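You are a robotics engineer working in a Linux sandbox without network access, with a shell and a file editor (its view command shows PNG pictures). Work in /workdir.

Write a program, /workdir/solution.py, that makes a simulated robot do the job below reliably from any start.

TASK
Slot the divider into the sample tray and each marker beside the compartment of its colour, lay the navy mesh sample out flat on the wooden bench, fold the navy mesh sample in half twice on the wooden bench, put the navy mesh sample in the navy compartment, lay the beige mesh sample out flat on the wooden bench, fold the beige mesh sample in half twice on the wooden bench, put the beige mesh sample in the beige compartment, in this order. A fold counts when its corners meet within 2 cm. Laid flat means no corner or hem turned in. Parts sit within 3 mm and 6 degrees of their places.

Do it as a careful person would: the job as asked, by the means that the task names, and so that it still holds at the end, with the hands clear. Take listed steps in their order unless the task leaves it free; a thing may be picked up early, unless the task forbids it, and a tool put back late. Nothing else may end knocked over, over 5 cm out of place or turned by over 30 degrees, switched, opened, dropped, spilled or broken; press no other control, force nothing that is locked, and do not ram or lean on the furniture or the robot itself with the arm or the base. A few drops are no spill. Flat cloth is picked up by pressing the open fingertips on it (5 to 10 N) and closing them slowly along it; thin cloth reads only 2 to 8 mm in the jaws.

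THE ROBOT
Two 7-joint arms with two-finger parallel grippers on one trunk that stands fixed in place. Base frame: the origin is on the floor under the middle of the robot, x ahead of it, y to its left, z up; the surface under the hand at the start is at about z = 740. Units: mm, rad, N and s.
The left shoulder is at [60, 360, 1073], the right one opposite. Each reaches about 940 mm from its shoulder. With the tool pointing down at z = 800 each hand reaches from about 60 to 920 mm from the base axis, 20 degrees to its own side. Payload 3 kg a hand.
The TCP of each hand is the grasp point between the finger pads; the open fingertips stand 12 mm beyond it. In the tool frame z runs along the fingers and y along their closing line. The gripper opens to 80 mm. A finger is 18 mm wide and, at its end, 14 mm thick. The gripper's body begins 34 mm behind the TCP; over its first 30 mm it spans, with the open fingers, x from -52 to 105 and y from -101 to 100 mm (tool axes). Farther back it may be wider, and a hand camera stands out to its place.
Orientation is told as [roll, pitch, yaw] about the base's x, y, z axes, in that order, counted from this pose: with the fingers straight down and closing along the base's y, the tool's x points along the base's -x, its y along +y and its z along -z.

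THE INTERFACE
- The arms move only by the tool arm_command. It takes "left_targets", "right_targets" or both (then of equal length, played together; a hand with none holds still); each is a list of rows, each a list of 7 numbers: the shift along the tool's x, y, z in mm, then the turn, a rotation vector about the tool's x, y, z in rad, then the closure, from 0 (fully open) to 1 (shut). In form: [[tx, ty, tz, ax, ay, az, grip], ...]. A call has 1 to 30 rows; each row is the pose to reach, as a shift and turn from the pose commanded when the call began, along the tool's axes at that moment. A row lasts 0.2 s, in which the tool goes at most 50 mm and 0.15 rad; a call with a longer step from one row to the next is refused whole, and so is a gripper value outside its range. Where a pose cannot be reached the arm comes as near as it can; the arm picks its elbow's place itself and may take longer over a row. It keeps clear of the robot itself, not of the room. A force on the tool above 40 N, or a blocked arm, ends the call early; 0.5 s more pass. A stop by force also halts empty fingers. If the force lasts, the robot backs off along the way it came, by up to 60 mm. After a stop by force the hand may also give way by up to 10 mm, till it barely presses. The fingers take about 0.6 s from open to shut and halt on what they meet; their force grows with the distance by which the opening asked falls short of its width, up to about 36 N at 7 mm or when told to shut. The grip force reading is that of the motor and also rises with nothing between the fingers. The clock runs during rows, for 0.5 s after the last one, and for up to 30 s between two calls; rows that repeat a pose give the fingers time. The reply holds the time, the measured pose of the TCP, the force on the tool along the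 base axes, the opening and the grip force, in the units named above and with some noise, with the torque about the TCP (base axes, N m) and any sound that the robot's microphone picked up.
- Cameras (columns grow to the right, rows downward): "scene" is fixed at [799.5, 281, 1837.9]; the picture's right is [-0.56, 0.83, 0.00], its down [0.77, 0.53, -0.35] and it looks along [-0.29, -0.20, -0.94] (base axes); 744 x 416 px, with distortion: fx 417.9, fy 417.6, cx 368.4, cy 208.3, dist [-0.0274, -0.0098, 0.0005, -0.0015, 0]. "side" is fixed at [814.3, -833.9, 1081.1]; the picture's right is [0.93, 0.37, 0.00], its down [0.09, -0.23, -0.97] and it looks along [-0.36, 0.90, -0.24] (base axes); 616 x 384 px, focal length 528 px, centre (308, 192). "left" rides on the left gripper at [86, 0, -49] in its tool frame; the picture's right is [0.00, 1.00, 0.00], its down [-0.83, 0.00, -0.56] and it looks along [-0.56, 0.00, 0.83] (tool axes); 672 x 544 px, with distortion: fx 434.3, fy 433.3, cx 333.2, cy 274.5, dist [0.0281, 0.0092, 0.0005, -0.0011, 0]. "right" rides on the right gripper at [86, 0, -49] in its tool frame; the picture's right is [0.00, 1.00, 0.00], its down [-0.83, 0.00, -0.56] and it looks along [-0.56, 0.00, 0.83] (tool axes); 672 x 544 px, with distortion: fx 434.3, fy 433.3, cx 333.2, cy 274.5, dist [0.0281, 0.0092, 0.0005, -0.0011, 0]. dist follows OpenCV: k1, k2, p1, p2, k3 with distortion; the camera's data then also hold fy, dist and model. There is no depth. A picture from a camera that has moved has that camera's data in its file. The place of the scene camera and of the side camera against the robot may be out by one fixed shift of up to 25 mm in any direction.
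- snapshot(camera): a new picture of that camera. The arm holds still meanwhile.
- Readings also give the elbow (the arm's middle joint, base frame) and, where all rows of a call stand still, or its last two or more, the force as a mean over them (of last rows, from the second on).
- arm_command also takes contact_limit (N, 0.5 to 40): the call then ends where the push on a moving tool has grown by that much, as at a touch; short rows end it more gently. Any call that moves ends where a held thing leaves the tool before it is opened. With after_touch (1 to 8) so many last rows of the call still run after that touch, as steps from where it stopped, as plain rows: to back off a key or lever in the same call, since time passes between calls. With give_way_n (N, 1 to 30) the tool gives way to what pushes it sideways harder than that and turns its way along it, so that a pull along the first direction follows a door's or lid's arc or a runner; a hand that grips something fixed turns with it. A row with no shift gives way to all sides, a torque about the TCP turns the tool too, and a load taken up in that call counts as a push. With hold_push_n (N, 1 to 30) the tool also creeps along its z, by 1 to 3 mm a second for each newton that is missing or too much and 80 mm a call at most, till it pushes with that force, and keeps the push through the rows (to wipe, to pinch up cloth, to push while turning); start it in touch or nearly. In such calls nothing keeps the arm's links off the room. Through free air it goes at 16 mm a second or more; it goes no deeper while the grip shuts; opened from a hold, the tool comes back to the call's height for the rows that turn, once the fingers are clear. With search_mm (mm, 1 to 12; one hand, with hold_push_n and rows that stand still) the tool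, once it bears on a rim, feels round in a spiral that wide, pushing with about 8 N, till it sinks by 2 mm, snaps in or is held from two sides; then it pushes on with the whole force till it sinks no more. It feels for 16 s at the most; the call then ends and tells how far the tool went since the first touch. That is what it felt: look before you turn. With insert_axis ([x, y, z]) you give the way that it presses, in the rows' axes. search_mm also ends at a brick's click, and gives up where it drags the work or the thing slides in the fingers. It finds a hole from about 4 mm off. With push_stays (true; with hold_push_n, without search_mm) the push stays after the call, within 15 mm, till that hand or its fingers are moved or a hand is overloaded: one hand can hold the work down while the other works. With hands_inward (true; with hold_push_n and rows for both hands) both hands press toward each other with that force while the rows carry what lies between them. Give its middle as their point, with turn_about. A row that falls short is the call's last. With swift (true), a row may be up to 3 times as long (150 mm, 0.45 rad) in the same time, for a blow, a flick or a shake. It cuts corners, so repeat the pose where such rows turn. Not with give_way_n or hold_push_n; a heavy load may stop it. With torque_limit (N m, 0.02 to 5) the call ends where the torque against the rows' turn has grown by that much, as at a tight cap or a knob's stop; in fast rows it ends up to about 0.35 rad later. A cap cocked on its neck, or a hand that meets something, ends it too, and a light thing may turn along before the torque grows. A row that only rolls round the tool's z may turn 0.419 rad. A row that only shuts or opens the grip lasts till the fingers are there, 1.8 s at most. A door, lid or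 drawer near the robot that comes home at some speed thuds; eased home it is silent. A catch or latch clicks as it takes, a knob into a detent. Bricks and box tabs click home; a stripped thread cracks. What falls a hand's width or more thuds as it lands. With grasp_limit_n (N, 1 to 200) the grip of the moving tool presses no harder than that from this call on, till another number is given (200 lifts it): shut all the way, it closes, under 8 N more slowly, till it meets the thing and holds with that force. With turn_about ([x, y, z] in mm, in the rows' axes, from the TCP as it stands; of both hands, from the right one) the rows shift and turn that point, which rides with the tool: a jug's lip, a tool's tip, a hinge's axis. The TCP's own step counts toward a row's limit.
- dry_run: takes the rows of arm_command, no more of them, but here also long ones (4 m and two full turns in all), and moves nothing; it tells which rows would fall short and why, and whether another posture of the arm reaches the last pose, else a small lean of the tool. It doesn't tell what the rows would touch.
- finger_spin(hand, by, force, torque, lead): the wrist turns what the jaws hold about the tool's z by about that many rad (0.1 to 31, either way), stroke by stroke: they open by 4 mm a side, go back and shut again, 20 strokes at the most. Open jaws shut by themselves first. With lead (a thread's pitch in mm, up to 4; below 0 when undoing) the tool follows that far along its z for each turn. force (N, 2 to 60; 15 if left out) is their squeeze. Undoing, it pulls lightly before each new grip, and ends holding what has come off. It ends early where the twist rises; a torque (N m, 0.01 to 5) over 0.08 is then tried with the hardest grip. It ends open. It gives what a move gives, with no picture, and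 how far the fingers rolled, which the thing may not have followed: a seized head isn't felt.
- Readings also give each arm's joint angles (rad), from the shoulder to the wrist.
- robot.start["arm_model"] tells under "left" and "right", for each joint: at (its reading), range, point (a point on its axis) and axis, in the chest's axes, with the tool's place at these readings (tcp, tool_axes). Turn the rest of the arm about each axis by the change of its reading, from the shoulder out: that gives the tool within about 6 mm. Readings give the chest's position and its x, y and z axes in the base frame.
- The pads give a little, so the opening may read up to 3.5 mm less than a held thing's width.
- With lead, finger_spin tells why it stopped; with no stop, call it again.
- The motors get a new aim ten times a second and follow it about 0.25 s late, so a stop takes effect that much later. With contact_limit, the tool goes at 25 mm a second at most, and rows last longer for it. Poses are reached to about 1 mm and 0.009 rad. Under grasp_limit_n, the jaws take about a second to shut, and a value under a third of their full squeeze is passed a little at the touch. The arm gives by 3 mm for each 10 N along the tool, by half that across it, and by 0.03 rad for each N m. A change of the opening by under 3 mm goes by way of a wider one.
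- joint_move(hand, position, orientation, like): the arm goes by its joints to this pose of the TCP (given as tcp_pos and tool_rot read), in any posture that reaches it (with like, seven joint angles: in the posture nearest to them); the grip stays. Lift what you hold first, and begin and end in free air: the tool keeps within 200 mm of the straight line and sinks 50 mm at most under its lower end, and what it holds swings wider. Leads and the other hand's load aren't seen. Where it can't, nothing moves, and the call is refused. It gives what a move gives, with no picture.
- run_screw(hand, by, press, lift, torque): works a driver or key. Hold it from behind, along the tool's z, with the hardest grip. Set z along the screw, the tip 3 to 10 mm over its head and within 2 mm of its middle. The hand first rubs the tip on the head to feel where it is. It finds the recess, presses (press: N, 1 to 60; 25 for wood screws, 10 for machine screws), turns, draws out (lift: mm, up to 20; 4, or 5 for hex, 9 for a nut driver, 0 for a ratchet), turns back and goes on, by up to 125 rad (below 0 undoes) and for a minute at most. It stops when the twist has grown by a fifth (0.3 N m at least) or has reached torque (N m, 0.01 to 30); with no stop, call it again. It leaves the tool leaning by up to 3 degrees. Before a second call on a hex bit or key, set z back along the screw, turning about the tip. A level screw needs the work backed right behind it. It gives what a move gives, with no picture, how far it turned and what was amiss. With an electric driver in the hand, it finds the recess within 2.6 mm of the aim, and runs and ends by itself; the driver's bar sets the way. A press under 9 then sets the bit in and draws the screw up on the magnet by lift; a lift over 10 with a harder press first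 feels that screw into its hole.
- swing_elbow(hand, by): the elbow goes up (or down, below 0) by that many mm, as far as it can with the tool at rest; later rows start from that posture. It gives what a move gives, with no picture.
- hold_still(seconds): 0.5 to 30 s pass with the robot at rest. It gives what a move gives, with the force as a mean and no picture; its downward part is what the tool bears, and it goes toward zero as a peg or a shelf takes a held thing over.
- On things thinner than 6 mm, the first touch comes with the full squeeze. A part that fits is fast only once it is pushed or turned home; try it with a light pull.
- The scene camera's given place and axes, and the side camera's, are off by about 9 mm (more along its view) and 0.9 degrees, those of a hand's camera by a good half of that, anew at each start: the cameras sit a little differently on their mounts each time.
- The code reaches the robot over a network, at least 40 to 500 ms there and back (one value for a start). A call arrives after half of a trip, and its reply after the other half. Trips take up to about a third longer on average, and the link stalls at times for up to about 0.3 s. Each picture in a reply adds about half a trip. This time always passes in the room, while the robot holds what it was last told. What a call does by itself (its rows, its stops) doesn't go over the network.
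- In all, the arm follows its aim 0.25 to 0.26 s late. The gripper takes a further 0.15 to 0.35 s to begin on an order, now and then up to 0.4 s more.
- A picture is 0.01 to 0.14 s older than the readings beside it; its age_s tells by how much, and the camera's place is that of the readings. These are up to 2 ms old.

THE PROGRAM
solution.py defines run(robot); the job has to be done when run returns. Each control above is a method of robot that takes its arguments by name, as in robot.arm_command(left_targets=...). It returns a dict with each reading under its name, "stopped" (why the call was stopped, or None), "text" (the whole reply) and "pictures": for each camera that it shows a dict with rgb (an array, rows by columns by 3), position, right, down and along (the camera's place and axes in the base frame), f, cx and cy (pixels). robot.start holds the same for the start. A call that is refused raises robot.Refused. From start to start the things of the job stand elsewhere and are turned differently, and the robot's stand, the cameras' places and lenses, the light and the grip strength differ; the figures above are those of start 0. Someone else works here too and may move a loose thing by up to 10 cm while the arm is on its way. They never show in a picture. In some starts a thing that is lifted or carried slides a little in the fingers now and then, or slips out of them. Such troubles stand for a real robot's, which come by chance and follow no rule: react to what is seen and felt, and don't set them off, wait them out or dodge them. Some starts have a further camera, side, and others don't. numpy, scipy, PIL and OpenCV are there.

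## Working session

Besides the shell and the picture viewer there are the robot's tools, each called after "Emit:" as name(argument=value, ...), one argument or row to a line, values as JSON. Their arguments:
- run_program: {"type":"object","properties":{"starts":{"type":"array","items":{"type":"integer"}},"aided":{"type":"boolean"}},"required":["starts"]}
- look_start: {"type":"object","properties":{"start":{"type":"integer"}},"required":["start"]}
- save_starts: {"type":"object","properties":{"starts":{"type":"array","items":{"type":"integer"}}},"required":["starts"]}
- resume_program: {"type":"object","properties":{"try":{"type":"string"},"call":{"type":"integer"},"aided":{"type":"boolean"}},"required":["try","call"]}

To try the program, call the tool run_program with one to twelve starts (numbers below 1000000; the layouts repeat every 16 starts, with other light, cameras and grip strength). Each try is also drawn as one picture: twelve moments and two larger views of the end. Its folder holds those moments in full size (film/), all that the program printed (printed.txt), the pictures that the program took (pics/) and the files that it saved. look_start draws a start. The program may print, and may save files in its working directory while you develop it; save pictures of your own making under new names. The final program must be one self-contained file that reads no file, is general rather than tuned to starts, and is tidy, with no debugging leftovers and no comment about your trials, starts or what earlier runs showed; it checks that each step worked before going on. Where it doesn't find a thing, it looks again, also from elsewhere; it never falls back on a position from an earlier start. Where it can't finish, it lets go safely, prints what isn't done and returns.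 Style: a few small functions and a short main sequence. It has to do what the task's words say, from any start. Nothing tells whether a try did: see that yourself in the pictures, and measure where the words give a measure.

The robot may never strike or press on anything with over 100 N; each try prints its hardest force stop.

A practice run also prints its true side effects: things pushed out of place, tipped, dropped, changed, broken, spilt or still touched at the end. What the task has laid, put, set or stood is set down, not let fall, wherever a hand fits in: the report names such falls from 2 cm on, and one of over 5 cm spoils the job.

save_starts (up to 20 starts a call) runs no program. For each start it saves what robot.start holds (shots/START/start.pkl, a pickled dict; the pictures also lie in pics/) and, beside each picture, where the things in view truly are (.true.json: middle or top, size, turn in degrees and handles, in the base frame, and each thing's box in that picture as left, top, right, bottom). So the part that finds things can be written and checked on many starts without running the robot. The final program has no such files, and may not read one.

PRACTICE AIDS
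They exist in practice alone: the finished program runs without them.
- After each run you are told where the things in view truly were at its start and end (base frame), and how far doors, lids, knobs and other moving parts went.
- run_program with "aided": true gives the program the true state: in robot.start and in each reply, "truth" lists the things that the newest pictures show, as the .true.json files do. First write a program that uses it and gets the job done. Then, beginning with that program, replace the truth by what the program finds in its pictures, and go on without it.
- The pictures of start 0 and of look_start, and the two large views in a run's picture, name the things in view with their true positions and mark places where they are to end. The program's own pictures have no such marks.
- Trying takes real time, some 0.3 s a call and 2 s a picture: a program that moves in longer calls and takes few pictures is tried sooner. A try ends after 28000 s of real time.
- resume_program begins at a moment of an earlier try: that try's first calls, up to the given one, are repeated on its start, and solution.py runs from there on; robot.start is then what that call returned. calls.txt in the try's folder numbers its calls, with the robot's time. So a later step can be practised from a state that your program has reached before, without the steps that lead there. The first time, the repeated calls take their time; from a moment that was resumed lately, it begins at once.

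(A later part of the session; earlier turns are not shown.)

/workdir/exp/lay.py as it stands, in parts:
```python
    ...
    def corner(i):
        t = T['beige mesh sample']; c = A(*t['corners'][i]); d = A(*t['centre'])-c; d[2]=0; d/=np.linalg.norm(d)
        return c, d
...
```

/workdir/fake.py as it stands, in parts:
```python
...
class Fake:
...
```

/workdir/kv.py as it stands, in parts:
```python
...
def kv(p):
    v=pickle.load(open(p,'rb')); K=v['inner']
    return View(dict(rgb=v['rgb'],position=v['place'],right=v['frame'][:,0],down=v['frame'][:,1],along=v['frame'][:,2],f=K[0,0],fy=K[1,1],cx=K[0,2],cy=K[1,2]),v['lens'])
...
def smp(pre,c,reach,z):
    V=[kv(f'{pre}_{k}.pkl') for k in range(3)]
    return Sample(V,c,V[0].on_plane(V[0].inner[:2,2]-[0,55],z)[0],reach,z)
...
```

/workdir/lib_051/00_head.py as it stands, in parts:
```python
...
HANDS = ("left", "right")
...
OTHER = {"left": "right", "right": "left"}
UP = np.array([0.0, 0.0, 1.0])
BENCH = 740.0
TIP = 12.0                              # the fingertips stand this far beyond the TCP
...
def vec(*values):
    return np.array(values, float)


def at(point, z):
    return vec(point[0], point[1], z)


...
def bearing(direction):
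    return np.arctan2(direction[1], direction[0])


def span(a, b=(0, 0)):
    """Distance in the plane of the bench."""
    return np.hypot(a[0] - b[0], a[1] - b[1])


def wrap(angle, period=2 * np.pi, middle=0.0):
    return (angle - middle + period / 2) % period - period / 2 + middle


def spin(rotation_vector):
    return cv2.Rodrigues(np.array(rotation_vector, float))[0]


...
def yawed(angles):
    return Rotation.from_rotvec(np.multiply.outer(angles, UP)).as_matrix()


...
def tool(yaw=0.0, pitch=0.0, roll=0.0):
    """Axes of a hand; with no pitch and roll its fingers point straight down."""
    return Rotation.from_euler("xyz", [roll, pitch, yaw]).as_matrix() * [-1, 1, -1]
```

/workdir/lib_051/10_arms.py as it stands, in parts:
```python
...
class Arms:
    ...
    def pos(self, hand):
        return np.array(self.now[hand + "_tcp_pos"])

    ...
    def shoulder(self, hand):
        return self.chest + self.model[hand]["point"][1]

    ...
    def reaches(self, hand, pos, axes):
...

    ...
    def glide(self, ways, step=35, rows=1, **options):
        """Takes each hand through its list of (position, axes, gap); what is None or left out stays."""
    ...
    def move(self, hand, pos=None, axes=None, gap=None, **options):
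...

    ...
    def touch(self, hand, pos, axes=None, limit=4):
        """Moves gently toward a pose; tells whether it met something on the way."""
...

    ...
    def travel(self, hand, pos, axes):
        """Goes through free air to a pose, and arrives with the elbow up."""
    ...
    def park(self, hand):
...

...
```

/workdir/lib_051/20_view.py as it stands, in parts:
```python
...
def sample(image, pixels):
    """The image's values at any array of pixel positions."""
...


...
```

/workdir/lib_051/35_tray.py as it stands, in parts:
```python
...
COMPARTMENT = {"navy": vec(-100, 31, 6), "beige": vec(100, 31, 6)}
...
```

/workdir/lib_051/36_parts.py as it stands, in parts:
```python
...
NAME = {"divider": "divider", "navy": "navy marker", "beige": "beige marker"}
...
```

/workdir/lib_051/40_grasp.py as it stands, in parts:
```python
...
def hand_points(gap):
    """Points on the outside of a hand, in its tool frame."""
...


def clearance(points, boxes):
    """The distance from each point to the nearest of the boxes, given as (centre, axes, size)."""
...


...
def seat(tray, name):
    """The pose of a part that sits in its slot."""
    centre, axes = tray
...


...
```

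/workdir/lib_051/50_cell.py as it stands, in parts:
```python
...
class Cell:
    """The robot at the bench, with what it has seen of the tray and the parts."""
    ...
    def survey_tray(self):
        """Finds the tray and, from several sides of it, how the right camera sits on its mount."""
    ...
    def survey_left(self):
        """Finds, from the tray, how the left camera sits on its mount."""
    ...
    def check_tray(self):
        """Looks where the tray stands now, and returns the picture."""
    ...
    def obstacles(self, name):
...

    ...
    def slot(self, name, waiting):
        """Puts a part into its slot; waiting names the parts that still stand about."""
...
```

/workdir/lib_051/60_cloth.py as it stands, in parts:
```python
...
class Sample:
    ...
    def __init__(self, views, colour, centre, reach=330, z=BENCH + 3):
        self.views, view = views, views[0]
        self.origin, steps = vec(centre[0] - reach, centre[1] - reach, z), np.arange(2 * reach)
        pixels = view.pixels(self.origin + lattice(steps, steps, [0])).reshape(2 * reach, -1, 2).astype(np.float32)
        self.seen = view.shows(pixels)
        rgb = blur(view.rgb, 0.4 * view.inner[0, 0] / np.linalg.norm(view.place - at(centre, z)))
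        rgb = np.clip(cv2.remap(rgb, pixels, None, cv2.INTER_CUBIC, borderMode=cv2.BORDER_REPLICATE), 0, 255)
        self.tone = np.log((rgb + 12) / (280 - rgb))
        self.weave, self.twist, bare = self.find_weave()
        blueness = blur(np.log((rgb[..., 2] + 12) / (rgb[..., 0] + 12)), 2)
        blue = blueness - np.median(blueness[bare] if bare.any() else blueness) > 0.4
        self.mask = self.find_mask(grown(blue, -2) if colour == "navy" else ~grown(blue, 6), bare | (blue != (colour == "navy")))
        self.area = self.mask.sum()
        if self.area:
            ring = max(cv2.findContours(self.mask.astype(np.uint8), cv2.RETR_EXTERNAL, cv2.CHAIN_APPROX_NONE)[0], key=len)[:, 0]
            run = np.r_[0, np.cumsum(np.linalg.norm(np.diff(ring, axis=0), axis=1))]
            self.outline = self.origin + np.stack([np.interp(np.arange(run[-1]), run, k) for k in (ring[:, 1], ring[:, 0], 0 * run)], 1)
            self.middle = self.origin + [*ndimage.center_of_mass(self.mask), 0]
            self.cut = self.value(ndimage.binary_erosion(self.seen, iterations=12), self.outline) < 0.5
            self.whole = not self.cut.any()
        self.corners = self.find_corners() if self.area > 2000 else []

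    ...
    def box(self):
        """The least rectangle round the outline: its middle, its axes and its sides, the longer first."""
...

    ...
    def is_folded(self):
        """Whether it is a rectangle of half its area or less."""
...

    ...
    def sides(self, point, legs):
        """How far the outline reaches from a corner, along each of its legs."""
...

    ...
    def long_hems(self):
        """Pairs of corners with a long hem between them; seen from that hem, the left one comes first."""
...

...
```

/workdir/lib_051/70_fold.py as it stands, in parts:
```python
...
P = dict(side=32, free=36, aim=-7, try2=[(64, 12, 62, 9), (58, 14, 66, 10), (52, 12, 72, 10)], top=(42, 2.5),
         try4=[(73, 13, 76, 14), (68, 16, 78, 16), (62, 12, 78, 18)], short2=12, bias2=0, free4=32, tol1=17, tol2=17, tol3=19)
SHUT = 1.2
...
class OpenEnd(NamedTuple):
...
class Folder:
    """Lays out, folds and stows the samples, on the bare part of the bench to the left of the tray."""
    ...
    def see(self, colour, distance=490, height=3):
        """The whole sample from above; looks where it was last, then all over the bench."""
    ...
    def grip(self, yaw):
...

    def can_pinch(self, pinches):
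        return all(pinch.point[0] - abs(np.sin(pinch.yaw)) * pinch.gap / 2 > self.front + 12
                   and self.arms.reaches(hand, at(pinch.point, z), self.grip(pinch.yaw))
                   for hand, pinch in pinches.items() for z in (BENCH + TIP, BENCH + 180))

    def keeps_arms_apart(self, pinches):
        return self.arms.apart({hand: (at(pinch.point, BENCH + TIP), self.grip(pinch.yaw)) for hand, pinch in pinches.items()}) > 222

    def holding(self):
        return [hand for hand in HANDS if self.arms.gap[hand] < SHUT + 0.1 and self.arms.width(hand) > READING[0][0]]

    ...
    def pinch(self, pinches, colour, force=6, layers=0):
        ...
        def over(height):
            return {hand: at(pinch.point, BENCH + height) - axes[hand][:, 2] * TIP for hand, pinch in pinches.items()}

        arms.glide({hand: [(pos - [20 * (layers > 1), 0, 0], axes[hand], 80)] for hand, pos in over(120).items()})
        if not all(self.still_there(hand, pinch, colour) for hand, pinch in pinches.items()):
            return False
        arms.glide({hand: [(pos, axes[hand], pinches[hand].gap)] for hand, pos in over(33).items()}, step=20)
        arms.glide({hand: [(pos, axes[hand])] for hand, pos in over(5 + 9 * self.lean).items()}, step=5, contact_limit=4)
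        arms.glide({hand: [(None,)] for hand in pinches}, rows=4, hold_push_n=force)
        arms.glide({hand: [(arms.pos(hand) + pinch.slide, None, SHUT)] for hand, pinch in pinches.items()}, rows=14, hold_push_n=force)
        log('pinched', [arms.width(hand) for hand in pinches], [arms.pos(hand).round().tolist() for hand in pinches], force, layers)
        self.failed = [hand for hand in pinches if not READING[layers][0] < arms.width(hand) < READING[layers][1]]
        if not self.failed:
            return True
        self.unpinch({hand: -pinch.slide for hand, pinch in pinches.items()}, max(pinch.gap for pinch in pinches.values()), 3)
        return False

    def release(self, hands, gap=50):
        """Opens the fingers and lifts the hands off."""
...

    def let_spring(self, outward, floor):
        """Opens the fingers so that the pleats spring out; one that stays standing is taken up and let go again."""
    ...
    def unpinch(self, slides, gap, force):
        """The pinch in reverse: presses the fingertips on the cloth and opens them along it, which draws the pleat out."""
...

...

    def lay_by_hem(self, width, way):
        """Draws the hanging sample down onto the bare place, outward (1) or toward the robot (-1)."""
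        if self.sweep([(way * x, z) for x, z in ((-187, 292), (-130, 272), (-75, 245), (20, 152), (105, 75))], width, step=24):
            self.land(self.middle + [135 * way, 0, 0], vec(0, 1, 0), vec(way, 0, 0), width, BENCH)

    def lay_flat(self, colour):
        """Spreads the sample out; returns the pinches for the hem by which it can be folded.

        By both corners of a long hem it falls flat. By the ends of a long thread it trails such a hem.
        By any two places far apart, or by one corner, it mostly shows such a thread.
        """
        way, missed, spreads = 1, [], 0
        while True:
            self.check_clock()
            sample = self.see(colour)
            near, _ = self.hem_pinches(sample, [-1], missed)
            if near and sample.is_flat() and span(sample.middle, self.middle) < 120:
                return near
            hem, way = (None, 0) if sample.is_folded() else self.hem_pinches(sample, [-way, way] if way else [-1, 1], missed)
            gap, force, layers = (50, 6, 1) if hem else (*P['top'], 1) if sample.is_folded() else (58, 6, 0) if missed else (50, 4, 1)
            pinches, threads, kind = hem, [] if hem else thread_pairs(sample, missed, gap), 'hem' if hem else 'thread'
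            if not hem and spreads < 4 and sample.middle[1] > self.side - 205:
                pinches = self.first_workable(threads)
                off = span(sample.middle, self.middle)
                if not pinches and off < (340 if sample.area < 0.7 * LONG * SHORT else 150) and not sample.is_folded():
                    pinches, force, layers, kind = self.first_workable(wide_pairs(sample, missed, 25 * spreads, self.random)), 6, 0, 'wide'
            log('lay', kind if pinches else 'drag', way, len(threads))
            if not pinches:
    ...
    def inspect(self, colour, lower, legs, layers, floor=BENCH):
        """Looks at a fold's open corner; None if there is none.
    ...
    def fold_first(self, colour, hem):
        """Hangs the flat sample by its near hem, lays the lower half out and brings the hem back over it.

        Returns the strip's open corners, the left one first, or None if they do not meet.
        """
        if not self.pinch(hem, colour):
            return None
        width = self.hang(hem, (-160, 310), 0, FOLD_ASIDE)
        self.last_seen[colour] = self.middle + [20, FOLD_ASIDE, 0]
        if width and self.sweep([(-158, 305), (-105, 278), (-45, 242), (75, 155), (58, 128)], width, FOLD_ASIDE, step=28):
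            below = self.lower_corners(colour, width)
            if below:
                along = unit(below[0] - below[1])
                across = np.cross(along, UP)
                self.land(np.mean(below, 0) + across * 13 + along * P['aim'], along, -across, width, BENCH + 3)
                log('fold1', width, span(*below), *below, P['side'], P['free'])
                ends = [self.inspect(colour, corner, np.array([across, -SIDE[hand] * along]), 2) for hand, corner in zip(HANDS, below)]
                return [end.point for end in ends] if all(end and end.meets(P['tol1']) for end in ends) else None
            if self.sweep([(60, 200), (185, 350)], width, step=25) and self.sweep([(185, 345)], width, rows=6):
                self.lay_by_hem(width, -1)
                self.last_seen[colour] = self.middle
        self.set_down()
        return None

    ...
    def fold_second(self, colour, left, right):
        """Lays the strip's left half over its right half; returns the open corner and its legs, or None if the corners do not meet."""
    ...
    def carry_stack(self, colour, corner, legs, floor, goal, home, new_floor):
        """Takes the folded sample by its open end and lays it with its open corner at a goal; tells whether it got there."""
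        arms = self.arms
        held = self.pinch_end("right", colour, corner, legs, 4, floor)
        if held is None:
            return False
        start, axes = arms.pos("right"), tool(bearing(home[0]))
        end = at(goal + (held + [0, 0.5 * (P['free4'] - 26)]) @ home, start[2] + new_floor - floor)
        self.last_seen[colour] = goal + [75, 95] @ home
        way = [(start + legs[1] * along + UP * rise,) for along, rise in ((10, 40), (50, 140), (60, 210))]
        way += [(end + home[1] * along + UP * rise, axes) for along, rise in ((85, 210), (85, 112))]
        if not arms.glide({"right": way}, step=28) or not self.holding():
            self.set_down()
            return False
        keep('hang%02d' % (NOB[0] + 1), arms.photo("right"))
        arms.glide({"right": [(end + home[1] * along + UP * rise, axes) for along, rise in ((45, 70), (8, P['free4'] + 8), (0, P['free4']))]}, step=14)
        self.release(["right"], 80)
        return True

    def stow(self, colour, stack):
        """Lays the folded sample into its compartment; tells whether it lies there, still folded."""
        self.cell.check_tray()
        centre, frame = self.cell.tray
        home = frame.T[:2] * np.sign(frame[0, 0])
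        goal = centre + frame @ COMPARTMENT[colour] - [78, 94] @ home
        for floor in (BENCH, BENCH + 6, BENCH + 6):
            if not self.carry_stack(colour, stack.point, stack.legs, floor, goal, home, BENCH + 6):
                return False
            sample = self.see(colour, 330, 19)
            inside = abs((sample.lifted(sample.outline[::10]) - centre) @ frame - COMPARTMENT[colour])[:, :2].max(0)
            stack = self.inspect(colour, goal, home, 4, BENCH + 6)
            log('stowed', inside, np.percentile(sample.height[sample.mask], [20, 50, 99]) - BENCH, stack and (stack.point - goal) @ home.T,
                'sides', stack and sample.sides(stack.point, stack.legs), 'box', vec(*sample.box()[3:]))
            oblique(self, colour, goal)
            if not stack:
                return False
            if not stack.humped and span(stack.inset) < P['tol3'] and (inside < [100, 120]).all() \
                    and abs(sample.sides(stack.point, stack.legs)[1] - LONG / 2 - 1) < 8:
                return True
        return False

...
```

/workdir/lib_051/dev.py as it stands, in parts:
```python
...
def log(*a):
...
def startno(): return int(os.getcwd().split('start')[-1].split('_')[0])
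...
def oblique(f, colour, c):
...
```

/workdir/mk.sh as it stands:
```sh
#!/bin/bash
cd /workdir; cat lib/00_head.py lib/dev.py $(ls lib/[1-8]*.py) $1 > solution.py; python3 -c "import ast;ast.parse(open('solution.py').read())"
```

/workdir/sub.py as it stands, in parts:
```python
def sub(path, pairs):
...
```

```bash
cd /workdir; python3 - <<'E'
from sub import sub
sub('lib/60_cloth.py', [("if bare.any() else blueness) > 0.4", None, "if bare.any() else blueness) > 0.56")])
sub('lib/70_fold.py', [
("aim=-7,", None, "aim=-4.5,"),
("free4=32,", None, "free4=(45, 14, 0, 0),"),
("np.mean(below, 0) + across * 13", None, "np.mean(below, 0) + across * 9.5"),
("    def can_pinch(", "    def keeps_arms_apart", '''    def can_pinch(self, pinches):
        """Whether the hands reach these pinches, with their fingers on the bench and clear of the tray's walls."""
        walls = self.cell.obstacles(None)
        del walls[4:6]
        return all(pinch.point[0] - abs(np.sin(pinch.yaw)) * pinch.gap / 2 > self.front + 12
                   and clearance(at(pinch.point, BENCH + TIP + 8) + hand_points(pinch.gap) @ tool(pinch.yaw).T, walls).min() > 4
                   and all(self.arms.reaches(hand, at(pinch.point, z), self.grip(pinch.yaw)) for z in (BENCH + TIP, BENCH + 180))
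                   for hand, pinch in pinches.items())

'''),
("        arms.glide({hand: [(None,)] for hand in pinches}, rows=4, hold_push_n=force)", None,
'''        if any(arms.pos(hand)[2] > BENCH + TIP + 26 for hand in pinches):
            log('HIGH')
            self.release(pinches)
            return False
        arms.glide({hand: [(None,)] for hand in pinches}, rows=4, hold_push_n=force)'''),
("        self.unpinch({hand: -pinch.slide for hand, pinch in pinches.items()}, max(pinch.gap for pinch in pinches.values()), 3)", None,
'''        back = {hand: -pinch.slide * (hand in self.holding()) for hand, pinch in pinches.items()}
        self.unpinch(back, max(pinch.gap for pinch in pinches.values()), 3)'''),
("    def lay_by_hem(", None, '''    def slide(self, sample, hem, more=0):
        """Presses the open fingertips on the sample and slides it to the middle of the bare place, with a hem turned square."""
        arms, (a, b) = self.arms, (corner.point for corner in hem)
        turn = wrap(np.pi / 2 - bearing(b - a), np.pi) + more
        start, axes = sample.middle, [tool(-turn / 2), tool(turn / 2)]
        goal = self.middle + [0, 35 - (yawed(turn) @ ((a + b) / 2 - start))[1], 0]
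        for hand in sorted(HANDS, key=lambda hand: abs(span(arms.shoulder(hand), goal) - 520)):
            arms.park(OTHER[hand])
            if arms.reaches(hand, goal + UP * TIP, axes[1]) and arms.travel(hand, at(start, BENCH + 55), axes[0]):
                arms.touch(hand, at(start, BENCH + TIP + 4))
                arms.move(hand, rows=4, hold_push_n=5)
                arms.move(hand, at(goal, arms.pos(hand)[2]), axes[1], step=10, rows=20, hold_push_n=5)
                self.release([hand], 80)
                return

    def lay_by_hem('''),
("        way, missed, spreads = 1, [], 0", None, "        way, missed, spreads, slid = 1, [], 0, False"),
("            gap, force, layers = (50, 6, 1) if hem", None, '''            slid = not (slid or hem or sample.is_folded()) and span(sample.middle, self.middle) < 150 and bool(sample.long_hems())
            if slid:
                log('lay slide')
                self.slide(sample, sample.long_hems()[0])
                continue
            gap, force, layers = (50, 6, 1) if hem'''),
("        end = at(goal + (held + [0, 0.5 * (P['free4'] - 26)]) @ home", None, "        high, back, tilt, spring = P['free4']\n        end = at(goal + held @ home"),
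("((85, 210), (85, 112))", None, "((88, 210), (88, 112))"),
("        arms.glide({\"right\": [(end + home[1] * along + UP * rise, axes) for along, rise in ((45, 70)", "        return True\n\n    def stow", '''        arms.glide({"right": [(end + home[1] * along + UP * rise, spin(-lean * home[0]) @ axes)
                              for along, rise, lean in ((48, 72, tilt / 2), (back + 8, high + 6, tilt), (back, high, tilt))]}, step=14)
        if spring:
            self.let_spring({"right": -1.9 * home[1]}, new_floor + 9)
        else:
            self.release(["right"], 80)
'''),
("- [78, 94] @ home", None, "- [78, 99] @ home"),
])
E
cat > exp/h1.py <<'E'
V4 = {'A': (56, 25, 0, 0), 'B': (45, 14, 0, 0), 'C': (45, 8, 0.3, 0), 'D': (40, 9, 0, 1)}
def smooth_out(f, end, floor, how):
    arms, axes = f.arms, tool(bearing(end.legs[0]))
    if how == 'drag':
        spot = at(end.point + [60, 112] @ end.legs, floor + TIP + 12)
        arms.move('right', gap=60); axes = tool(bearing(end.legs[0]) + np.pi / 2)
        if arms.travel('right', spot + UP * 35, axes):
            arms.touch('right', spot); arms.move('right', rows=3, hold_push_n=4)
            arms.glide({'right': [(arms.pos('right') + end.legs[1] * 24,)]}, step=4, hold_push_n=4)
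            f.release(['right'], 60)
    else:
        spot = at(end.point + [70, 68] @ end.legs, floor + TIP + 55)
        if arms.travel('right', spot, axes): f.let_spring({'right': -end.legs[1]}, floor + 9)
def measure(f, colour, tag, g, h, nf):
    whole = f.see(colour, 330, nf - BENCH + 13); end = f.inspect(colour, g, h, 4, nf)
    log('SHUTTLE', tag, NOB[0] + 1, nf - BENCH, end and (end.point - g) @ h.T, end and whole.sides(end.point, end.legs), vec(*whole.box()[3:]))
    oblique(f, colour, g)
    return end
def shuttle(f, colour, end, names):
    floor = BENCH; bench = (end.point.copy(), np.eye(3)[:2]); f.cell.check_tray()
    centre, frame = f.cell.tray; home = frame.T[:2] * np.sign(frame[0, 0])
    for i, n in enumerate(names):
        goal = centre + frame @ COMPARTMENT[['navy', 'beige'][(i // 2 + startno() // 16) % 2]] - [78, 99] @ home
        P['free4'] = V4[n]
        g, h, nf = (goal, home, BENCH + 6) if floor == BENCH else (*bench, BENCH)
        if not f.carry_stack(colour, end.point, end.legs, floor, g, h, nf):
            log('SHUTTLE', n, 'nopinch'); return
        end = measure(f, colour, n, g, h, nf)
        for how in ('drag', 'spring')[::1 if (i + startno()) % 3 else -1]:
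            if end and end.humped:
                smooth_out(f, end, nf, how); end = measure(f, colour, how, end.point + h[1] * 15 * (how == 'drag'), h, nf)
        if not end or span(end.inset) > 30 or end.humped: return
        floor = nf
@guarded
def run(robot):
    global LIMIT; LIMIT = 1900
    k = startno(); P.update(tol1=19, tol2=30, tol3=25); colour = 'navy'
    cell = Cell(robot); cell.survey_tray(); cell.survey_left()
    for j, name in enumerate(NAME): cell.slot(name, list(NAME)[j + 1:])
    log('RIGID', time.time() - robot.t0); f = Folder(cell)
    hem = f.lay_flat(colour)
    if k // 16 == 25:
        s = f.see(colour); f.slide(s, s.long_hems()[0], 1.5 if k % 2 else -1.5); hem = f.lay_flat(colour)
    log('FLAT', colour, time.time() - robot.t0)
    strip = f.fold_first(colour, hem); log('STRIP', bool(strip))
    stack = strip and f.fold_second(colour, *strip); log('STACK', bool(stack))
    j = [403, 407, 410, 411, 419, 423, 426, 427, 435, 439, 442, 443].index(k)
    if stack: shuttle(f, colour, stack, 'ABCD'[(j + j // 4) % 4] * 9)
E
python3 t26.py 2>&1 | tail -3; cat fake.py; cat > t44.py <<'E'
exec(open('/workdir/kv.py').read()); from fake import Fake
NOB=[0]; keep=lambda *a:None; oblique=lambda *a:None; guarded=lambda f:f; startno=lambda:403
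exec(open('exp/h1.py').read())
for k,n,c,front,ty in ((343,36,'beige',313,-400),(342,34,'beige',263,-544),(341,7,'navy',265,-350),(337,25,'navy',313,-445),(343,24,'beige',313,-400),(343,40,'beige',313,-400)):
    s=smp(f'runs/051_start{k}/s{n:02d}',c,330,743)
    r=Fake(globals(),3,4.5); r.t0=0; ce=Cell(r); ce.tray=(vec(front+286,ty,740),np.eye(3)); ce.check_tray=lambda:None; ce.parts={n:seat(ce.tray,n) for n in NAME}
    Folder.find_front=lambda s,b:front; f=Folder(ce); f.still_there=lambda *a:True
    seq=iter([s,s]); f.see=lambda *a:next(seq); txt=[]; log=lambda *a: txt.append(a[:2]) if a[0][:3] in('lay','pin','HIG') else None
    try: f.lay_flat(c)
    except StopIteration: pass
    print(k,n,len(s.long_hems()),txt,r.bad)
r.width=16; f.see=lambda *a:s; log=lambda *a:None
for v in 'ABCD':
    hump=iter([1,1,0]*9); f.inspect=lambda colour,lower,legs,*a:OpenEnd(lower,legs,vec(0,0),vec(0,0),next(hump))
    shuttle(f,'navy',OpenEnd(vec(450,-130,755),np.eye(3)[:2],0,0,0),v*4); print(v,r.bad)
E
python3 t44.py
```

```text
False
263 ['drag', 'thread', 'drag', 'drag', 'hem'] []
# offline smoke test: perfect kinematics, canned pictures
import pickle, numpy as np
class Fake:
    class Refused(Exception): pass
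    def __init__(s, G, n=3, width=8):
        s.G=G; s.start=pickle.load(open(f'/workdir/shots/{n}/start.pkl','rb')); s.now=dict(s.start); s.arms=G['Arms'](s); s.width=width; s.calls=0; s.bad=[]
    def put(s,h,p,A):
        s.now[h+'_tcp_pos']=list(p); s.now[h+'_tool_rot']=list(s.G['Rotation'].from_matrix(A*[-1,1,-1]).as_euler('xyz'))
        j=s.arms.posture(h,p,A)
        if j is None: s.bad.append((s.calls,h,np.round(p).tolist(),np.round(A[:,2],2).tolist()))
        else: s.now[h+'_joint angles']=list(j)
    def out(s): s.calls+=1; s.now.update(stopped=None,text='',time=s.calls); s.arms.now=s.now; return dict(s.now)
    def arm_command(s,**k):
        s.arms.now=s.now
        for h in ('left','right'):
            rows=k.get(h+'_targets')
            if rows:
                R=np.array(rows,float); assert 1<=len(R)<=30 and np.isfinite(R).all(); import json; json.dumps(k)
                d=np.diff(np.r_[np.zeros((1,7)),R],axis=0); assert np.linalg.norm(d[:,:3],axis=1).max()<=50, d; 
                Q=[np.eye(3)]+[s.G['spin'](r[3:6]) for r in R]; assert max(np.linalg.norm(s.G['turn_of'](a.T@b)) for a,b in zip(Q,Q[1:]))<=0.15
                p,A=s.arms.pos(h),s.arms.axes(h); s.put(h,p+A@R[-1,:3],A@Q[-1]); s.now[h+'_grip_width']=max(80*(1-R[-1,6]),s.width)
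        return s.out()
    def joint_move(s,hand,position,orientation,like): s.put(hand,np.array(position),s.G['tool'](*orientation[::-1])); return s.out()
    def hold_still(s,seconds): return s.out()
    def snapshot(s,camera):
        o=s.out(); p=dict(s.start['pictures'][camera]); A=s.arms.axes(camera)
        p.update(position=s.arms.pos(camera)+A@[86,0,-49],right=A[:,1],down=A@[-.83,0,-.56],along=A@[-.56,0,.83]); o['pictures']={camera:p}; return o
343 36 2 [('lay slide',), ('lay', 'wide'), ('pinched', [4.5, 4.5])] []
342 34 1 [('lay slide',), ('lay', 'wide'), ('pinched', [4.5, 4.5])] []
341 7 1 [('lay slide',), ('lay', 'thread'), ('pinched', [4.5, 4.5])] []
337 25 0 [('lay', 'thread'), ('pinched', [4.5, 4.5]), ('lay', 'thread'), ('pinched', [4.5, 4.5])] []
343 24 0 [('lay', 'drag'), ('pinched', [4.5]), ('lay', 'drag'), ('pinched', [4.5])] []
343 40 2 [('lay', 'hem'), ('pinched', [4.5, 4.5]), ('lay', 'hem'), ('pinched', [4.5, 4.5])] []
A []
B []
C []
D []
```

```bash
cd /workdir; ./mk.sh exp/h1.py
```

```text
(no output)
```

Emit:
run_program(
  starts=[403,407,410,411,419,423,426,427,435,439,442,443],
)

```text
start 403: the program crashed; ended at 922 s after 428 calls; force stops 0; side effects: sample navy is still touched; picture: runs/052_start403/film.png
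truly, at the start (base frame, mm): tray divider middle [763.0, -150.0, 767.0], turned -90.0 degrees; navy marker middle [633.0, -270.0, 761.0], turned 85.0 degrees; beige marker middle [690.0, -14.0, 767.0], turned -85.0 degrees; navy mesh sample middle [406.0, 206.0, 756.0]; wooden bench top [673.0, -360.0, 740.0], turned -90.0 degrees; navy compartment top [453.0, -469.0, 746.0], turned -90.0 degrees; beige mesh sample middle [732.0, 214.0, 756.0]; beige compartment top [653.0, -469.0, 746.0], turned -90.0 degrees; divider rest middle [733.0, -150.0, 749.0], turned -90.0 degrees; sample tray middle [553.0, -500.0, 755.0], turned -90.0 degrees
truly, at the end (base frame, mm): tray divider middle [546.0, -462.0, 764.0], turned 90.0 degrees; navy marker middle [446.0, -612.0, 777.0], turned 90.0 degrees; beige marker middle [646.0, -613.0, 777.0], turned -90.0 degrees; navy mesh sample middle [335.0, -116.0, 1074.0]; wooden bench top [673.0, -360.0, 740.0], turned -90.0 degrees; navy compartment top [447.0, -462.0, 746.0], turned -90.0 degrees; beige mesh sample middle [727.0, 213.0, 756.0]; beige compartment top [647.0, -462.0, 746.0], turned -90.0 degrees
dev time limit

start 407: the program crashed; ended at 1066 s after 564 calls; force stops 0; side effects: none; picture: runs/052_start407/film.png
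truly, at the start (base frame, mm): tray divider middle [813.0, -50.0, 767.0], turned -90.0 degrees; navy marker middle [665.0, -65.0, 761.0], turned -81.0 degrees; beige marker middle [718.0, 60.0, 767.0], turned 13.0 degrees; navy mesh sample middle [456.0, 307.0, 756.0]; wooden bench top [723.0, -260.0, 740.0], turned -90.0 degrees; navy compartment top [503.0, -369.0, 746.0], turned -90.0 degrees; beige mesh sample middle [761.0, 333.0, 756.0]; beige compartment top [703.0, -369.0, 746.0], turned -90.0 degrees; sample tray middle [603.0, -400.0, 755.0], turned -90.0 degrees; divider rest middle [783.0, -50.0, 749.0], turned -90.0 degrees
truly, at the end (base frame, mm): tray divider middle [587.0, -344.0, 764.0], turned 92.0 degrees; navy marker middle [491.0, -497.0, 777.0], turned -88.0 degrees; beige marker middle [690.0, -492.0, 777.0], turned -88.0 degrees; navy mesh sample middle [516.0, 0.0, 742.0]; wooden bench top [723.0, -260.0, 740.0], turned -90.0 degrees; navy compartment top [487.0, -346.0, 746.0], turned -88.0 degrees; beige mesh sample middle [761.0, 333.0, 756.0]; beige compartment top [686.0, -341.0, 746.0], turned -88.0 degrees
dev time limit

start 410: the program crashed; ended at 1063 s after 548 calls; force stops 0; side effects: none; picture: runs/052_start410/film.png
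truly, at the start (base frame, mm): tray divider middle [767.0, -9.0, 767.0], turned -92.0 degrees; navy marker middle [713.0, -119.0, 770.0], turned 28.0 degrees; beige marker middle [620.0, 33.0, 761.0], turned 4.0 degrees; navy mesh sample middle [406.0, 356.0, 756.0]; wooden bench top [673.0, -210.0, 740.0], turned -90.0 degrees; navy compartment top [453.0, -319.0, 746.0], turned -90.0 degrees; beige mesh sample middle [713.0, 359.0, 756.0]; beige compartment top [653.0, -319.0, 746.0], turned -90.0 degrees; sample tray middle [553.0, -350.0, 755.0], turned -90.0 degrees; divider rest middle [737.0, -8.0, 749.0], turned -92.0 degrees
truly, at the end (base frame, mm): tray divider middle [547.0, -316.0, 764.0], turned -90.0 degrees; navy marker middle [446.0, -466.0, 777.0], turned 90.0 degrees; beige marker middle [646.0, -467.0, 777.0], turned 90.0 degrees; navy mesh sample middle [435.0, -327.0, 759.0]; wooden bench top [673.0, -210.0, 740.0], turned -90.0 degrees; navy compartment top [447.0, -315.0, 746.0], turned -90.0 degrees; beige mesh sample middle [713.0, 359.0, 756.0]; beige compartment top [647.0, -316.0, 746.0], turned -90.0 degrees; sample tray middle [547.0, -347.0, 755.0], turned -90.0 degrees; divider rest middle [737.0, -8.0, 749.0], turned -92.0 degrees
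dev time limit

start 411: the program crashed; ended at 970 s after 552 calls; force stops 0; side effects: sample navy is still touched; picture: runs/052_start411/film.png
truly, at the start (base frame, mm): tray divider middle [813.0, -50.0, 767.0], turned -90.0 degrees; navy marker middle [714.0, -122.0, 766.0], turned 176.0 degrees; beige marker middle [673.0, -19.0, 761.0], turned -153.0 degrees; navy mesh sample middle [456.0, 307.0, 756.0]; wooden bench top [723.0, -260.0, 740.0], turned -90.0 degrees; navy compartment top [503.0, -369.0, 746.0], turned -90.0 degrees; beige mesh sample middle [777.0, 330.0, 756.0]; beige compartment top [703.0, -369.0, 746.0], turned -90.0 degrees; sample tray middle [603.0, -400.0, 755.0], turned -90.0 degrees; divider rest middle [783.0, -50.0, 749.0], turned -90.0 degrees
truly, at the end (base frame, mm): tray divider middle [597.0, -366.0, 764.0], turned -90.0 degrees; navy marker middle [497.0, -516.0, 777.0], turned 91.0 degrees; beige marker middle [697.0, -516.0, 777.0], turned -90.0 degrees; navy mesh sample middle [694.0, -374.0, 759.0]; wooden bench top [723.0, -260.0, 740.0], turned -90.0 degrees; navy compartment top [497.0, -365.0, 746.0], turned -90.0 degrees; beige mesh sample middle [777.0, 330.0, 756.0]; beige compartment top [697.0, -365.0, 746.0], turned -90.0 degrees; sample tray middle [597.0, -396.0, 755.0], turned -90.0 degrees; divider rest middle [783.0, -50.0, 749.0], turned -90.0 degrees
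dev time limit

start 419: the program ran to its end; ended at 715 s after 412 calls; force stops 0; side effects: none; picture: runs/052_start419/film.png
truly, at the start (base frame, mm): tray divider middle [763.0, -150.0, 767.0], turned -90.0 degrees; navy marker middle [633.0, -270.0, 761.0], turned 85.0 degrees; beige marker middle [690.0, -14.0, 767.0], turned -85.0 degrees; navy mesh sample middle [406.0, 207.0, 756.0]; wooden bench top [673.0, -360.0, 740.0], turned -90.0 degrees; navy compartment top [453.0, -469.0, 746.0], turned -90.0 degrees; beige mesh sample middle [732.0, 214.0, 756.0]; beige compartment top [653.0, -469.0, 746.0], turned -90.0 degrees; sample tray middle [553.0, -500.0, 755.0], turned -90.0 degrees; divider rest middle [733.0, -150.0, 749.0], turned -90.0 degrees
truly, at the end (base frame, mm): tray divider middle [551.0, -463.0, 764.0], turned 90.0 degrees; navy marker middle [451.0, -614.0, 777.0], turned 90.0 degrees; beige marker middle [650.0, -615.0, 777.0], turned -90.0 degrees; navy mesh sample middle [643.0, -458.0, 758.0]; wooden bench top [673.0, -360.0, 740.0], turned -90.0 degrees; navy compartment top [451.0, -463.0, 746.0], turned -90.0 degrees; beige mesh sample middle [732.0, 214.0, 756.0]; beige compartment top [651.0, -464.0, 746.0], turned -90.0 degrees; sample tray middle [551.0, -495.0, 755.0], turned -90.0 degrees

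start 423: the program ran to its end; ended at 652 s after 403 calls; force stops 0; side effects: none; picture: runs/052_start423/film.png
truly, at the start (base frame, mm): tray divider middle [813.0, -50.0, 767.0], turned -90.0 degrees; navy marker middle [665.0, -65.0, 761.0], turned -81.0 degrees; beige marker middle [718.0, 60.0, 767.0], turned 13.0 degrees; navy mesh sample middle [456.0, 307.0, 756.0]; wooden bench top [723.0, -260.0, 740.0], turned -90.0 degrees; navy compartment top [503.0, -369.0, 746.0], turned -90.0 degrees; beige mesh sample middle [761.0, 333.0, 756.0]; beige compartment top [703.0, -369.0, 746.0], turned -90.0 degrees; sample tray middle [603.0, -400.0, 755.0], turned -90.0 degrees; divider rest middle [783.0, -50.0, 749.0], turned -90.0 degrees
truly, at the end (base frame, mm): tray divider middle [595.0, -363.0, 764.0], turned 90.0 degrees; navy marker middle [495.0, -514.0, 777.0], turned -89.0 degrees; beige marker middle [695.0, -513.0, 777.0], turned 90.0 degrees; navy mesh sample middle [496.0, -362.0, 763.0]; wooden bench top [723.0, -260.0, 740.0], turned -90.0 degrees; navy compartment top [495.0, -363.0, 746.0], turned -90.0 degrees; beige mesh sample middle [761.0, 333.0, 756.0]; beige compartment top [695.0, -362.0, 746.0], turned -90.0 degrees; sample tray middle [595.0, -393.0, 755.0], turned -90.0 degrees

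start 426: the program crashed; ended at 950 s after 478 calls; force stops 0; side effects: sample navy is still touched; picture: runs/052_start426/film.png
truly, at the start (base frame, mm): tray divider middle [767.0, -9.0, 767.0], turned -92.0 degrees; navy marker middle [713.0, -119.0, 770.0], turned 28.0 degrees; beige marker middle [620.0, 33.0, 761.0], turned 4.0 degrees; navy mesh sample middle [406.0, 357.0, 756.0]; wooden bench top [673.0, -210.0, 740.0], turned -90.0 degrees; navy compartment top [453.0, -319.0, 746.0], turned -90.0 degrees; beige mesh sample middle [712.0, 360.0, 756.0]; beige compartment top [653.0, -319.0, 746.0], turned -90.0 degrees; sample tray middle [553.0, -350.0, 755.0], turned -90.0 degrees; divider rest middle [737.0, -8.0, 749.0], turned -92.0 degrees
truly, at the end (base frame, mm): tray divider middle [546.0, -314.0, 764.0], turned 90.0 degrees; navy marker middle [446.0, -466.0, 777.0], turned 90.0 degrees; beige marker middle [646.0, -464.0, 777.0], turned 90.0 degrees; navy mesh sample middle [483.0, 89.0, 823.0]; wooden bench top [673.0, -210.0, 740.0], turned -90.0 degrees; navy compartment top [446.0, -314.0, 746.0], turned -90.0 degrees; beige mesh sample middle [712.0, 360.0, 756.0]; beige compartment top [646.0, -314.0, 746.0], turned -90.0 degrees; divider rest middle [737.0, -8.0, 749.0], turned -92.0 degrees
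dev time limit

start 427: the program crashed; ended at 978 s after 480 calls; force stops 0; side effects: none; picture: runs/052_start427/film.png
truly, at the start (base frame, mm): tray divider middle [813.0, -50.0, 767.0], turned -90.0 degrees; navy marker middle [714.0, -122.0, 766.0], turned 176.0 degrees; beige marker middle [673.0, -19.0, 761.0], turned -153.0 degrees; navy mesh sample middle [456.0, 307.0, 756.0]; wooden bench top [723.0, -260.0, 740.0], turned -90.0 degrees; navy compartment top [503.0, -369.0, 746.0], turned -90.0 degrees; beige mesh sample middle [777.0, 330.0, 756.0]; beige compartment top [703.0, -369.0, 746.0], turned -90.0 degrees; sample tray middle [603.0, -400.0, 755.0], turned -90.0 degrees; divider rest middle [783.0, -50.0, 749.0], turned -90.0 degrees
truly, at the end (base frame, mm): tray divider middle [598.0, -360.0, 764.0], turned 90.0 degrees; navy marker middle [498.0, -511.0, 777.0], turned 90.0 degrees; beige marker middle [697.0, -511.0, 777.0], turned -90.0 degrees; navy mesh sample middle [523.0, 58.0, 745.0]; wooden bench top [723.0, -260.0, 740.0], turned -90.0 degrees; navy compartment top [498.0, -360.0, 746.0], turned -90.0 degrees; beige mesh sample middle [777.0, 330.0, 756.0]; beige compartment top [698.0, -361.0, 746.0], turned -90.0 degrees
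dev time limit

start 435: the program crashed; ended at 881 s after 537 calls; force stops 0; side effects: none; picture: runs/052_start435/film.png
truly, at the start (base frame, mm): tray divider middle [763.0, -150.0, 767.0], turned -90.0 degrees; navy marker middle [633.0, -270.0, 761.0], turned 85.0 degrees; beige marker middle [690.0, -14.0, 767.0], turned -85.0 degrees; navy mesh sample middle [406.0, 206.0, 756.0]; wooden bench top [673.0, -360.0, 740.0], turned -90.0 degrees; navy compartment top [453.0, -469.0, 746.0], turned -90.0 degrees; beige mesh sample middle [732.0, 214.0, 756.0]; beige compartment top [653.0, -469.0, 746.0], turned -90.0 degrees; sample tray middle [553.0, -500.0, 755.0], turned -90.0 degrees; divider rest middle [733.0, -150.0, 749.0], turned -90.0 degrees
truly, at the end (base frame, mm): tray divider middle [549.0, -460.0, 764.0], turned -90.0 degrees; navy marker middle [448.0, -611.0, 777.0], turned 90.0 degrees; beige marker middle [648.0, -611.0, 777.0], turned -90.0 degrees; navy mesh sample middle [645.0, -462.0, 758.0]; wooden bench top [673.0, -360.0, 740.0], turned -90.0 degrees; navy compartment top [449.0, -460.0, 746.0], turned -90.0 degrees; beige mesh sample middle [732.0, 214.0, 756.0]; beige compartment top [649.0, -460.0, 746.0], turned -90.0 degrees; sample tray middle [549.0, -491.0, 755.0], turned -90.0 degrees; divider rest middle [735.0, -150.0, 749.0], turned -90.0 degrees
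dev time limit

start 439: the program crashed; ended at 1043 s after 513 calls; force stops 0; side effects: none; picture: runs/052_start439/film.png
truly, at the start (base frame, mm): tray divider middle [813.0, -50.0, 767.0], turned -90.0 degrees; navy marker middle [665.0, -65.0, 761.0], turned -81.0 degrees; beige marker middle [718.0, 60.0, 767.0], turned 13.0 degrees; navy mesh sample middle [456.0, 307.0, 756.0]; wooden bench top [723.0, -260.0, 740.0], turned -90.0 degrees; navy compartment top [503.0, -369.0, 746.0], turned -90.0 degrees; beige mesh sample middle [761.0, 333.0, 756.0]; beige compartment top [703.0, -369.0, 746.0], turned -90.0 degrees; sample tray middle [603.0, -400.0, 755.0], turned -90.0 degrees; divider rest middle [783.0, -50.0, 749.0], turned -90.0 degrees
truly, at the end (base frame, mm): tray divider middle [599.0, -366.0, 764.0], turned -90.0 degrees; navy marker middle [498.0, -516.0, 777.0], turned -90.0 degrees; beige marker middle [698.0, -516.0, 777.0], turned 90.0 degrees; navy mesh sample middle [521.0, -43.0, 749.0]; wooden bench top [723.0, -260.0, 740.0], turned -90.0 degrees; navy compartment top [499.0, -365.0, 746.0], turned -90.0 degrees; beige mesh sample middle [750.0, 320.0, 755.0]; beige compartment top [699.0, -366.0, 746.0], turned -90.0 degrees; sample tray middle [599.0, -396.0, 755.0], turned -90.0 degrees; divider rest middle [783.0, -50.0, 749.0], turned -90.0 degrees
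dev time limit

start 442: the program crashed; ended at 1074 s after 474 calls; force stops 0; side effects: none; picture: runs/052_start442/film.png
truly, at the start (base frame, mm): tray divider middle [767.0, -9.0, 767.0], turned -92.0 degrees; navy marker middle [713.0, -119.0, 770.0], turned 28.0 degrees; beige marker middle [620.0, 33.0, 761.0], turned 4.0 degrees; navy mesh sample middle [406.0, 356.0, 756.0]; wooden bench top [673.0, -210.0, 740.0], turned -90.0 degrees; navy compartment top [453.0, -319.0, 746.0], turned -90.0 degrees; beige mesh sample middle [713.0, 359.0, 756.0]; beige compartment top [653.0, -319.0, 746.0], turned -90.0 degrees; sample tray middle [553.0, -350.0, 755.0], turned -90.0 degrees; divider rest middle [737.0, -8.0, 749.0], turned -92.0 degrees
truly, at the end (base frame, mm): tray divider middle [531.0, -304.0, 764.0], turned -91.0 degrees; navy marker middle [429.0, -453.0, 777.0], turned -91.0 degrees; beige marker middle [628.0, -455.0, 777.0], turned 89.0 degrees; navy mesh sample middle [463.0, 30.0, 758.0]; wooden bench top [673.0, -210.0, 740.0], turned -90.0 degrees; navy compartment top [430.0, -302.0, 746.0], turned -91.0 degrees; beige mesh sample middle [701.0, 349.0, 756.0]; beige compartment top [630.0, -305.0, 746.0], turned -91.0 degrees; sample tray middle [530.0, -335.0, 755.0], turned -91.0 degrees; divider rest middle [738.0, -8.0, 749.0], turned -92.0 degrees
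dev time limit

start 443: the program ran to its end; ended at 596 s after 342 calls; force stops 0; side effects: none; picture: runs/052_start443/film.png
truly, at the start (base frame, mm): tray divider middle [813.0, -50.0, 767.0], turned -90.0 degrees; navy marker middle [714.0, -122.0, 766.0], turned 176.0 degrees; beige marker middle [673.0, -19.0, 761.0], turned -153.0 degrees; navy mesh sample middle [456.0, 307.0, 756.0]; wooden bench top [723.0, -260.0, 740.0], turned -90.0 degrees; navy compartment top [503.0, -369.0, 746.0], turned -90.0 degrees; beige mesh sample middle [777.0, 330.0, 756.0]; beige compartment top [703.0, -369.0, 746.0], turned -90.0 degrees; sample tray middle [603.0, -400.0, 755.0], turned -90.0 degrees
truly, at the end (base frame, mm): tray divider middle [596.0, -363.0, 764.0], turned 90.0 degrees; navy marker middle [496.0, -514.0, 777.0], turned 90.0 degrees; beige marker middle [696.0, -513.0, 777.0], turned -90.0 degrees; navy mesh sample middle [694.0, -356.0, 756.0]; wooden bench top [723.0, -260.0, 740.0], turned -90.0 degrees; navy compartment top [496.0, -364.0, 746.0], turned -90.0 degrees; beige mesh sample middle [777.0, 330.0, 756.0]; beige compartment top [696.0, -363.0, 746.0], turned -90.0 degrees; sample tray middle [596.0, -394.0, 755.0], turned -90.0 degrees
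```

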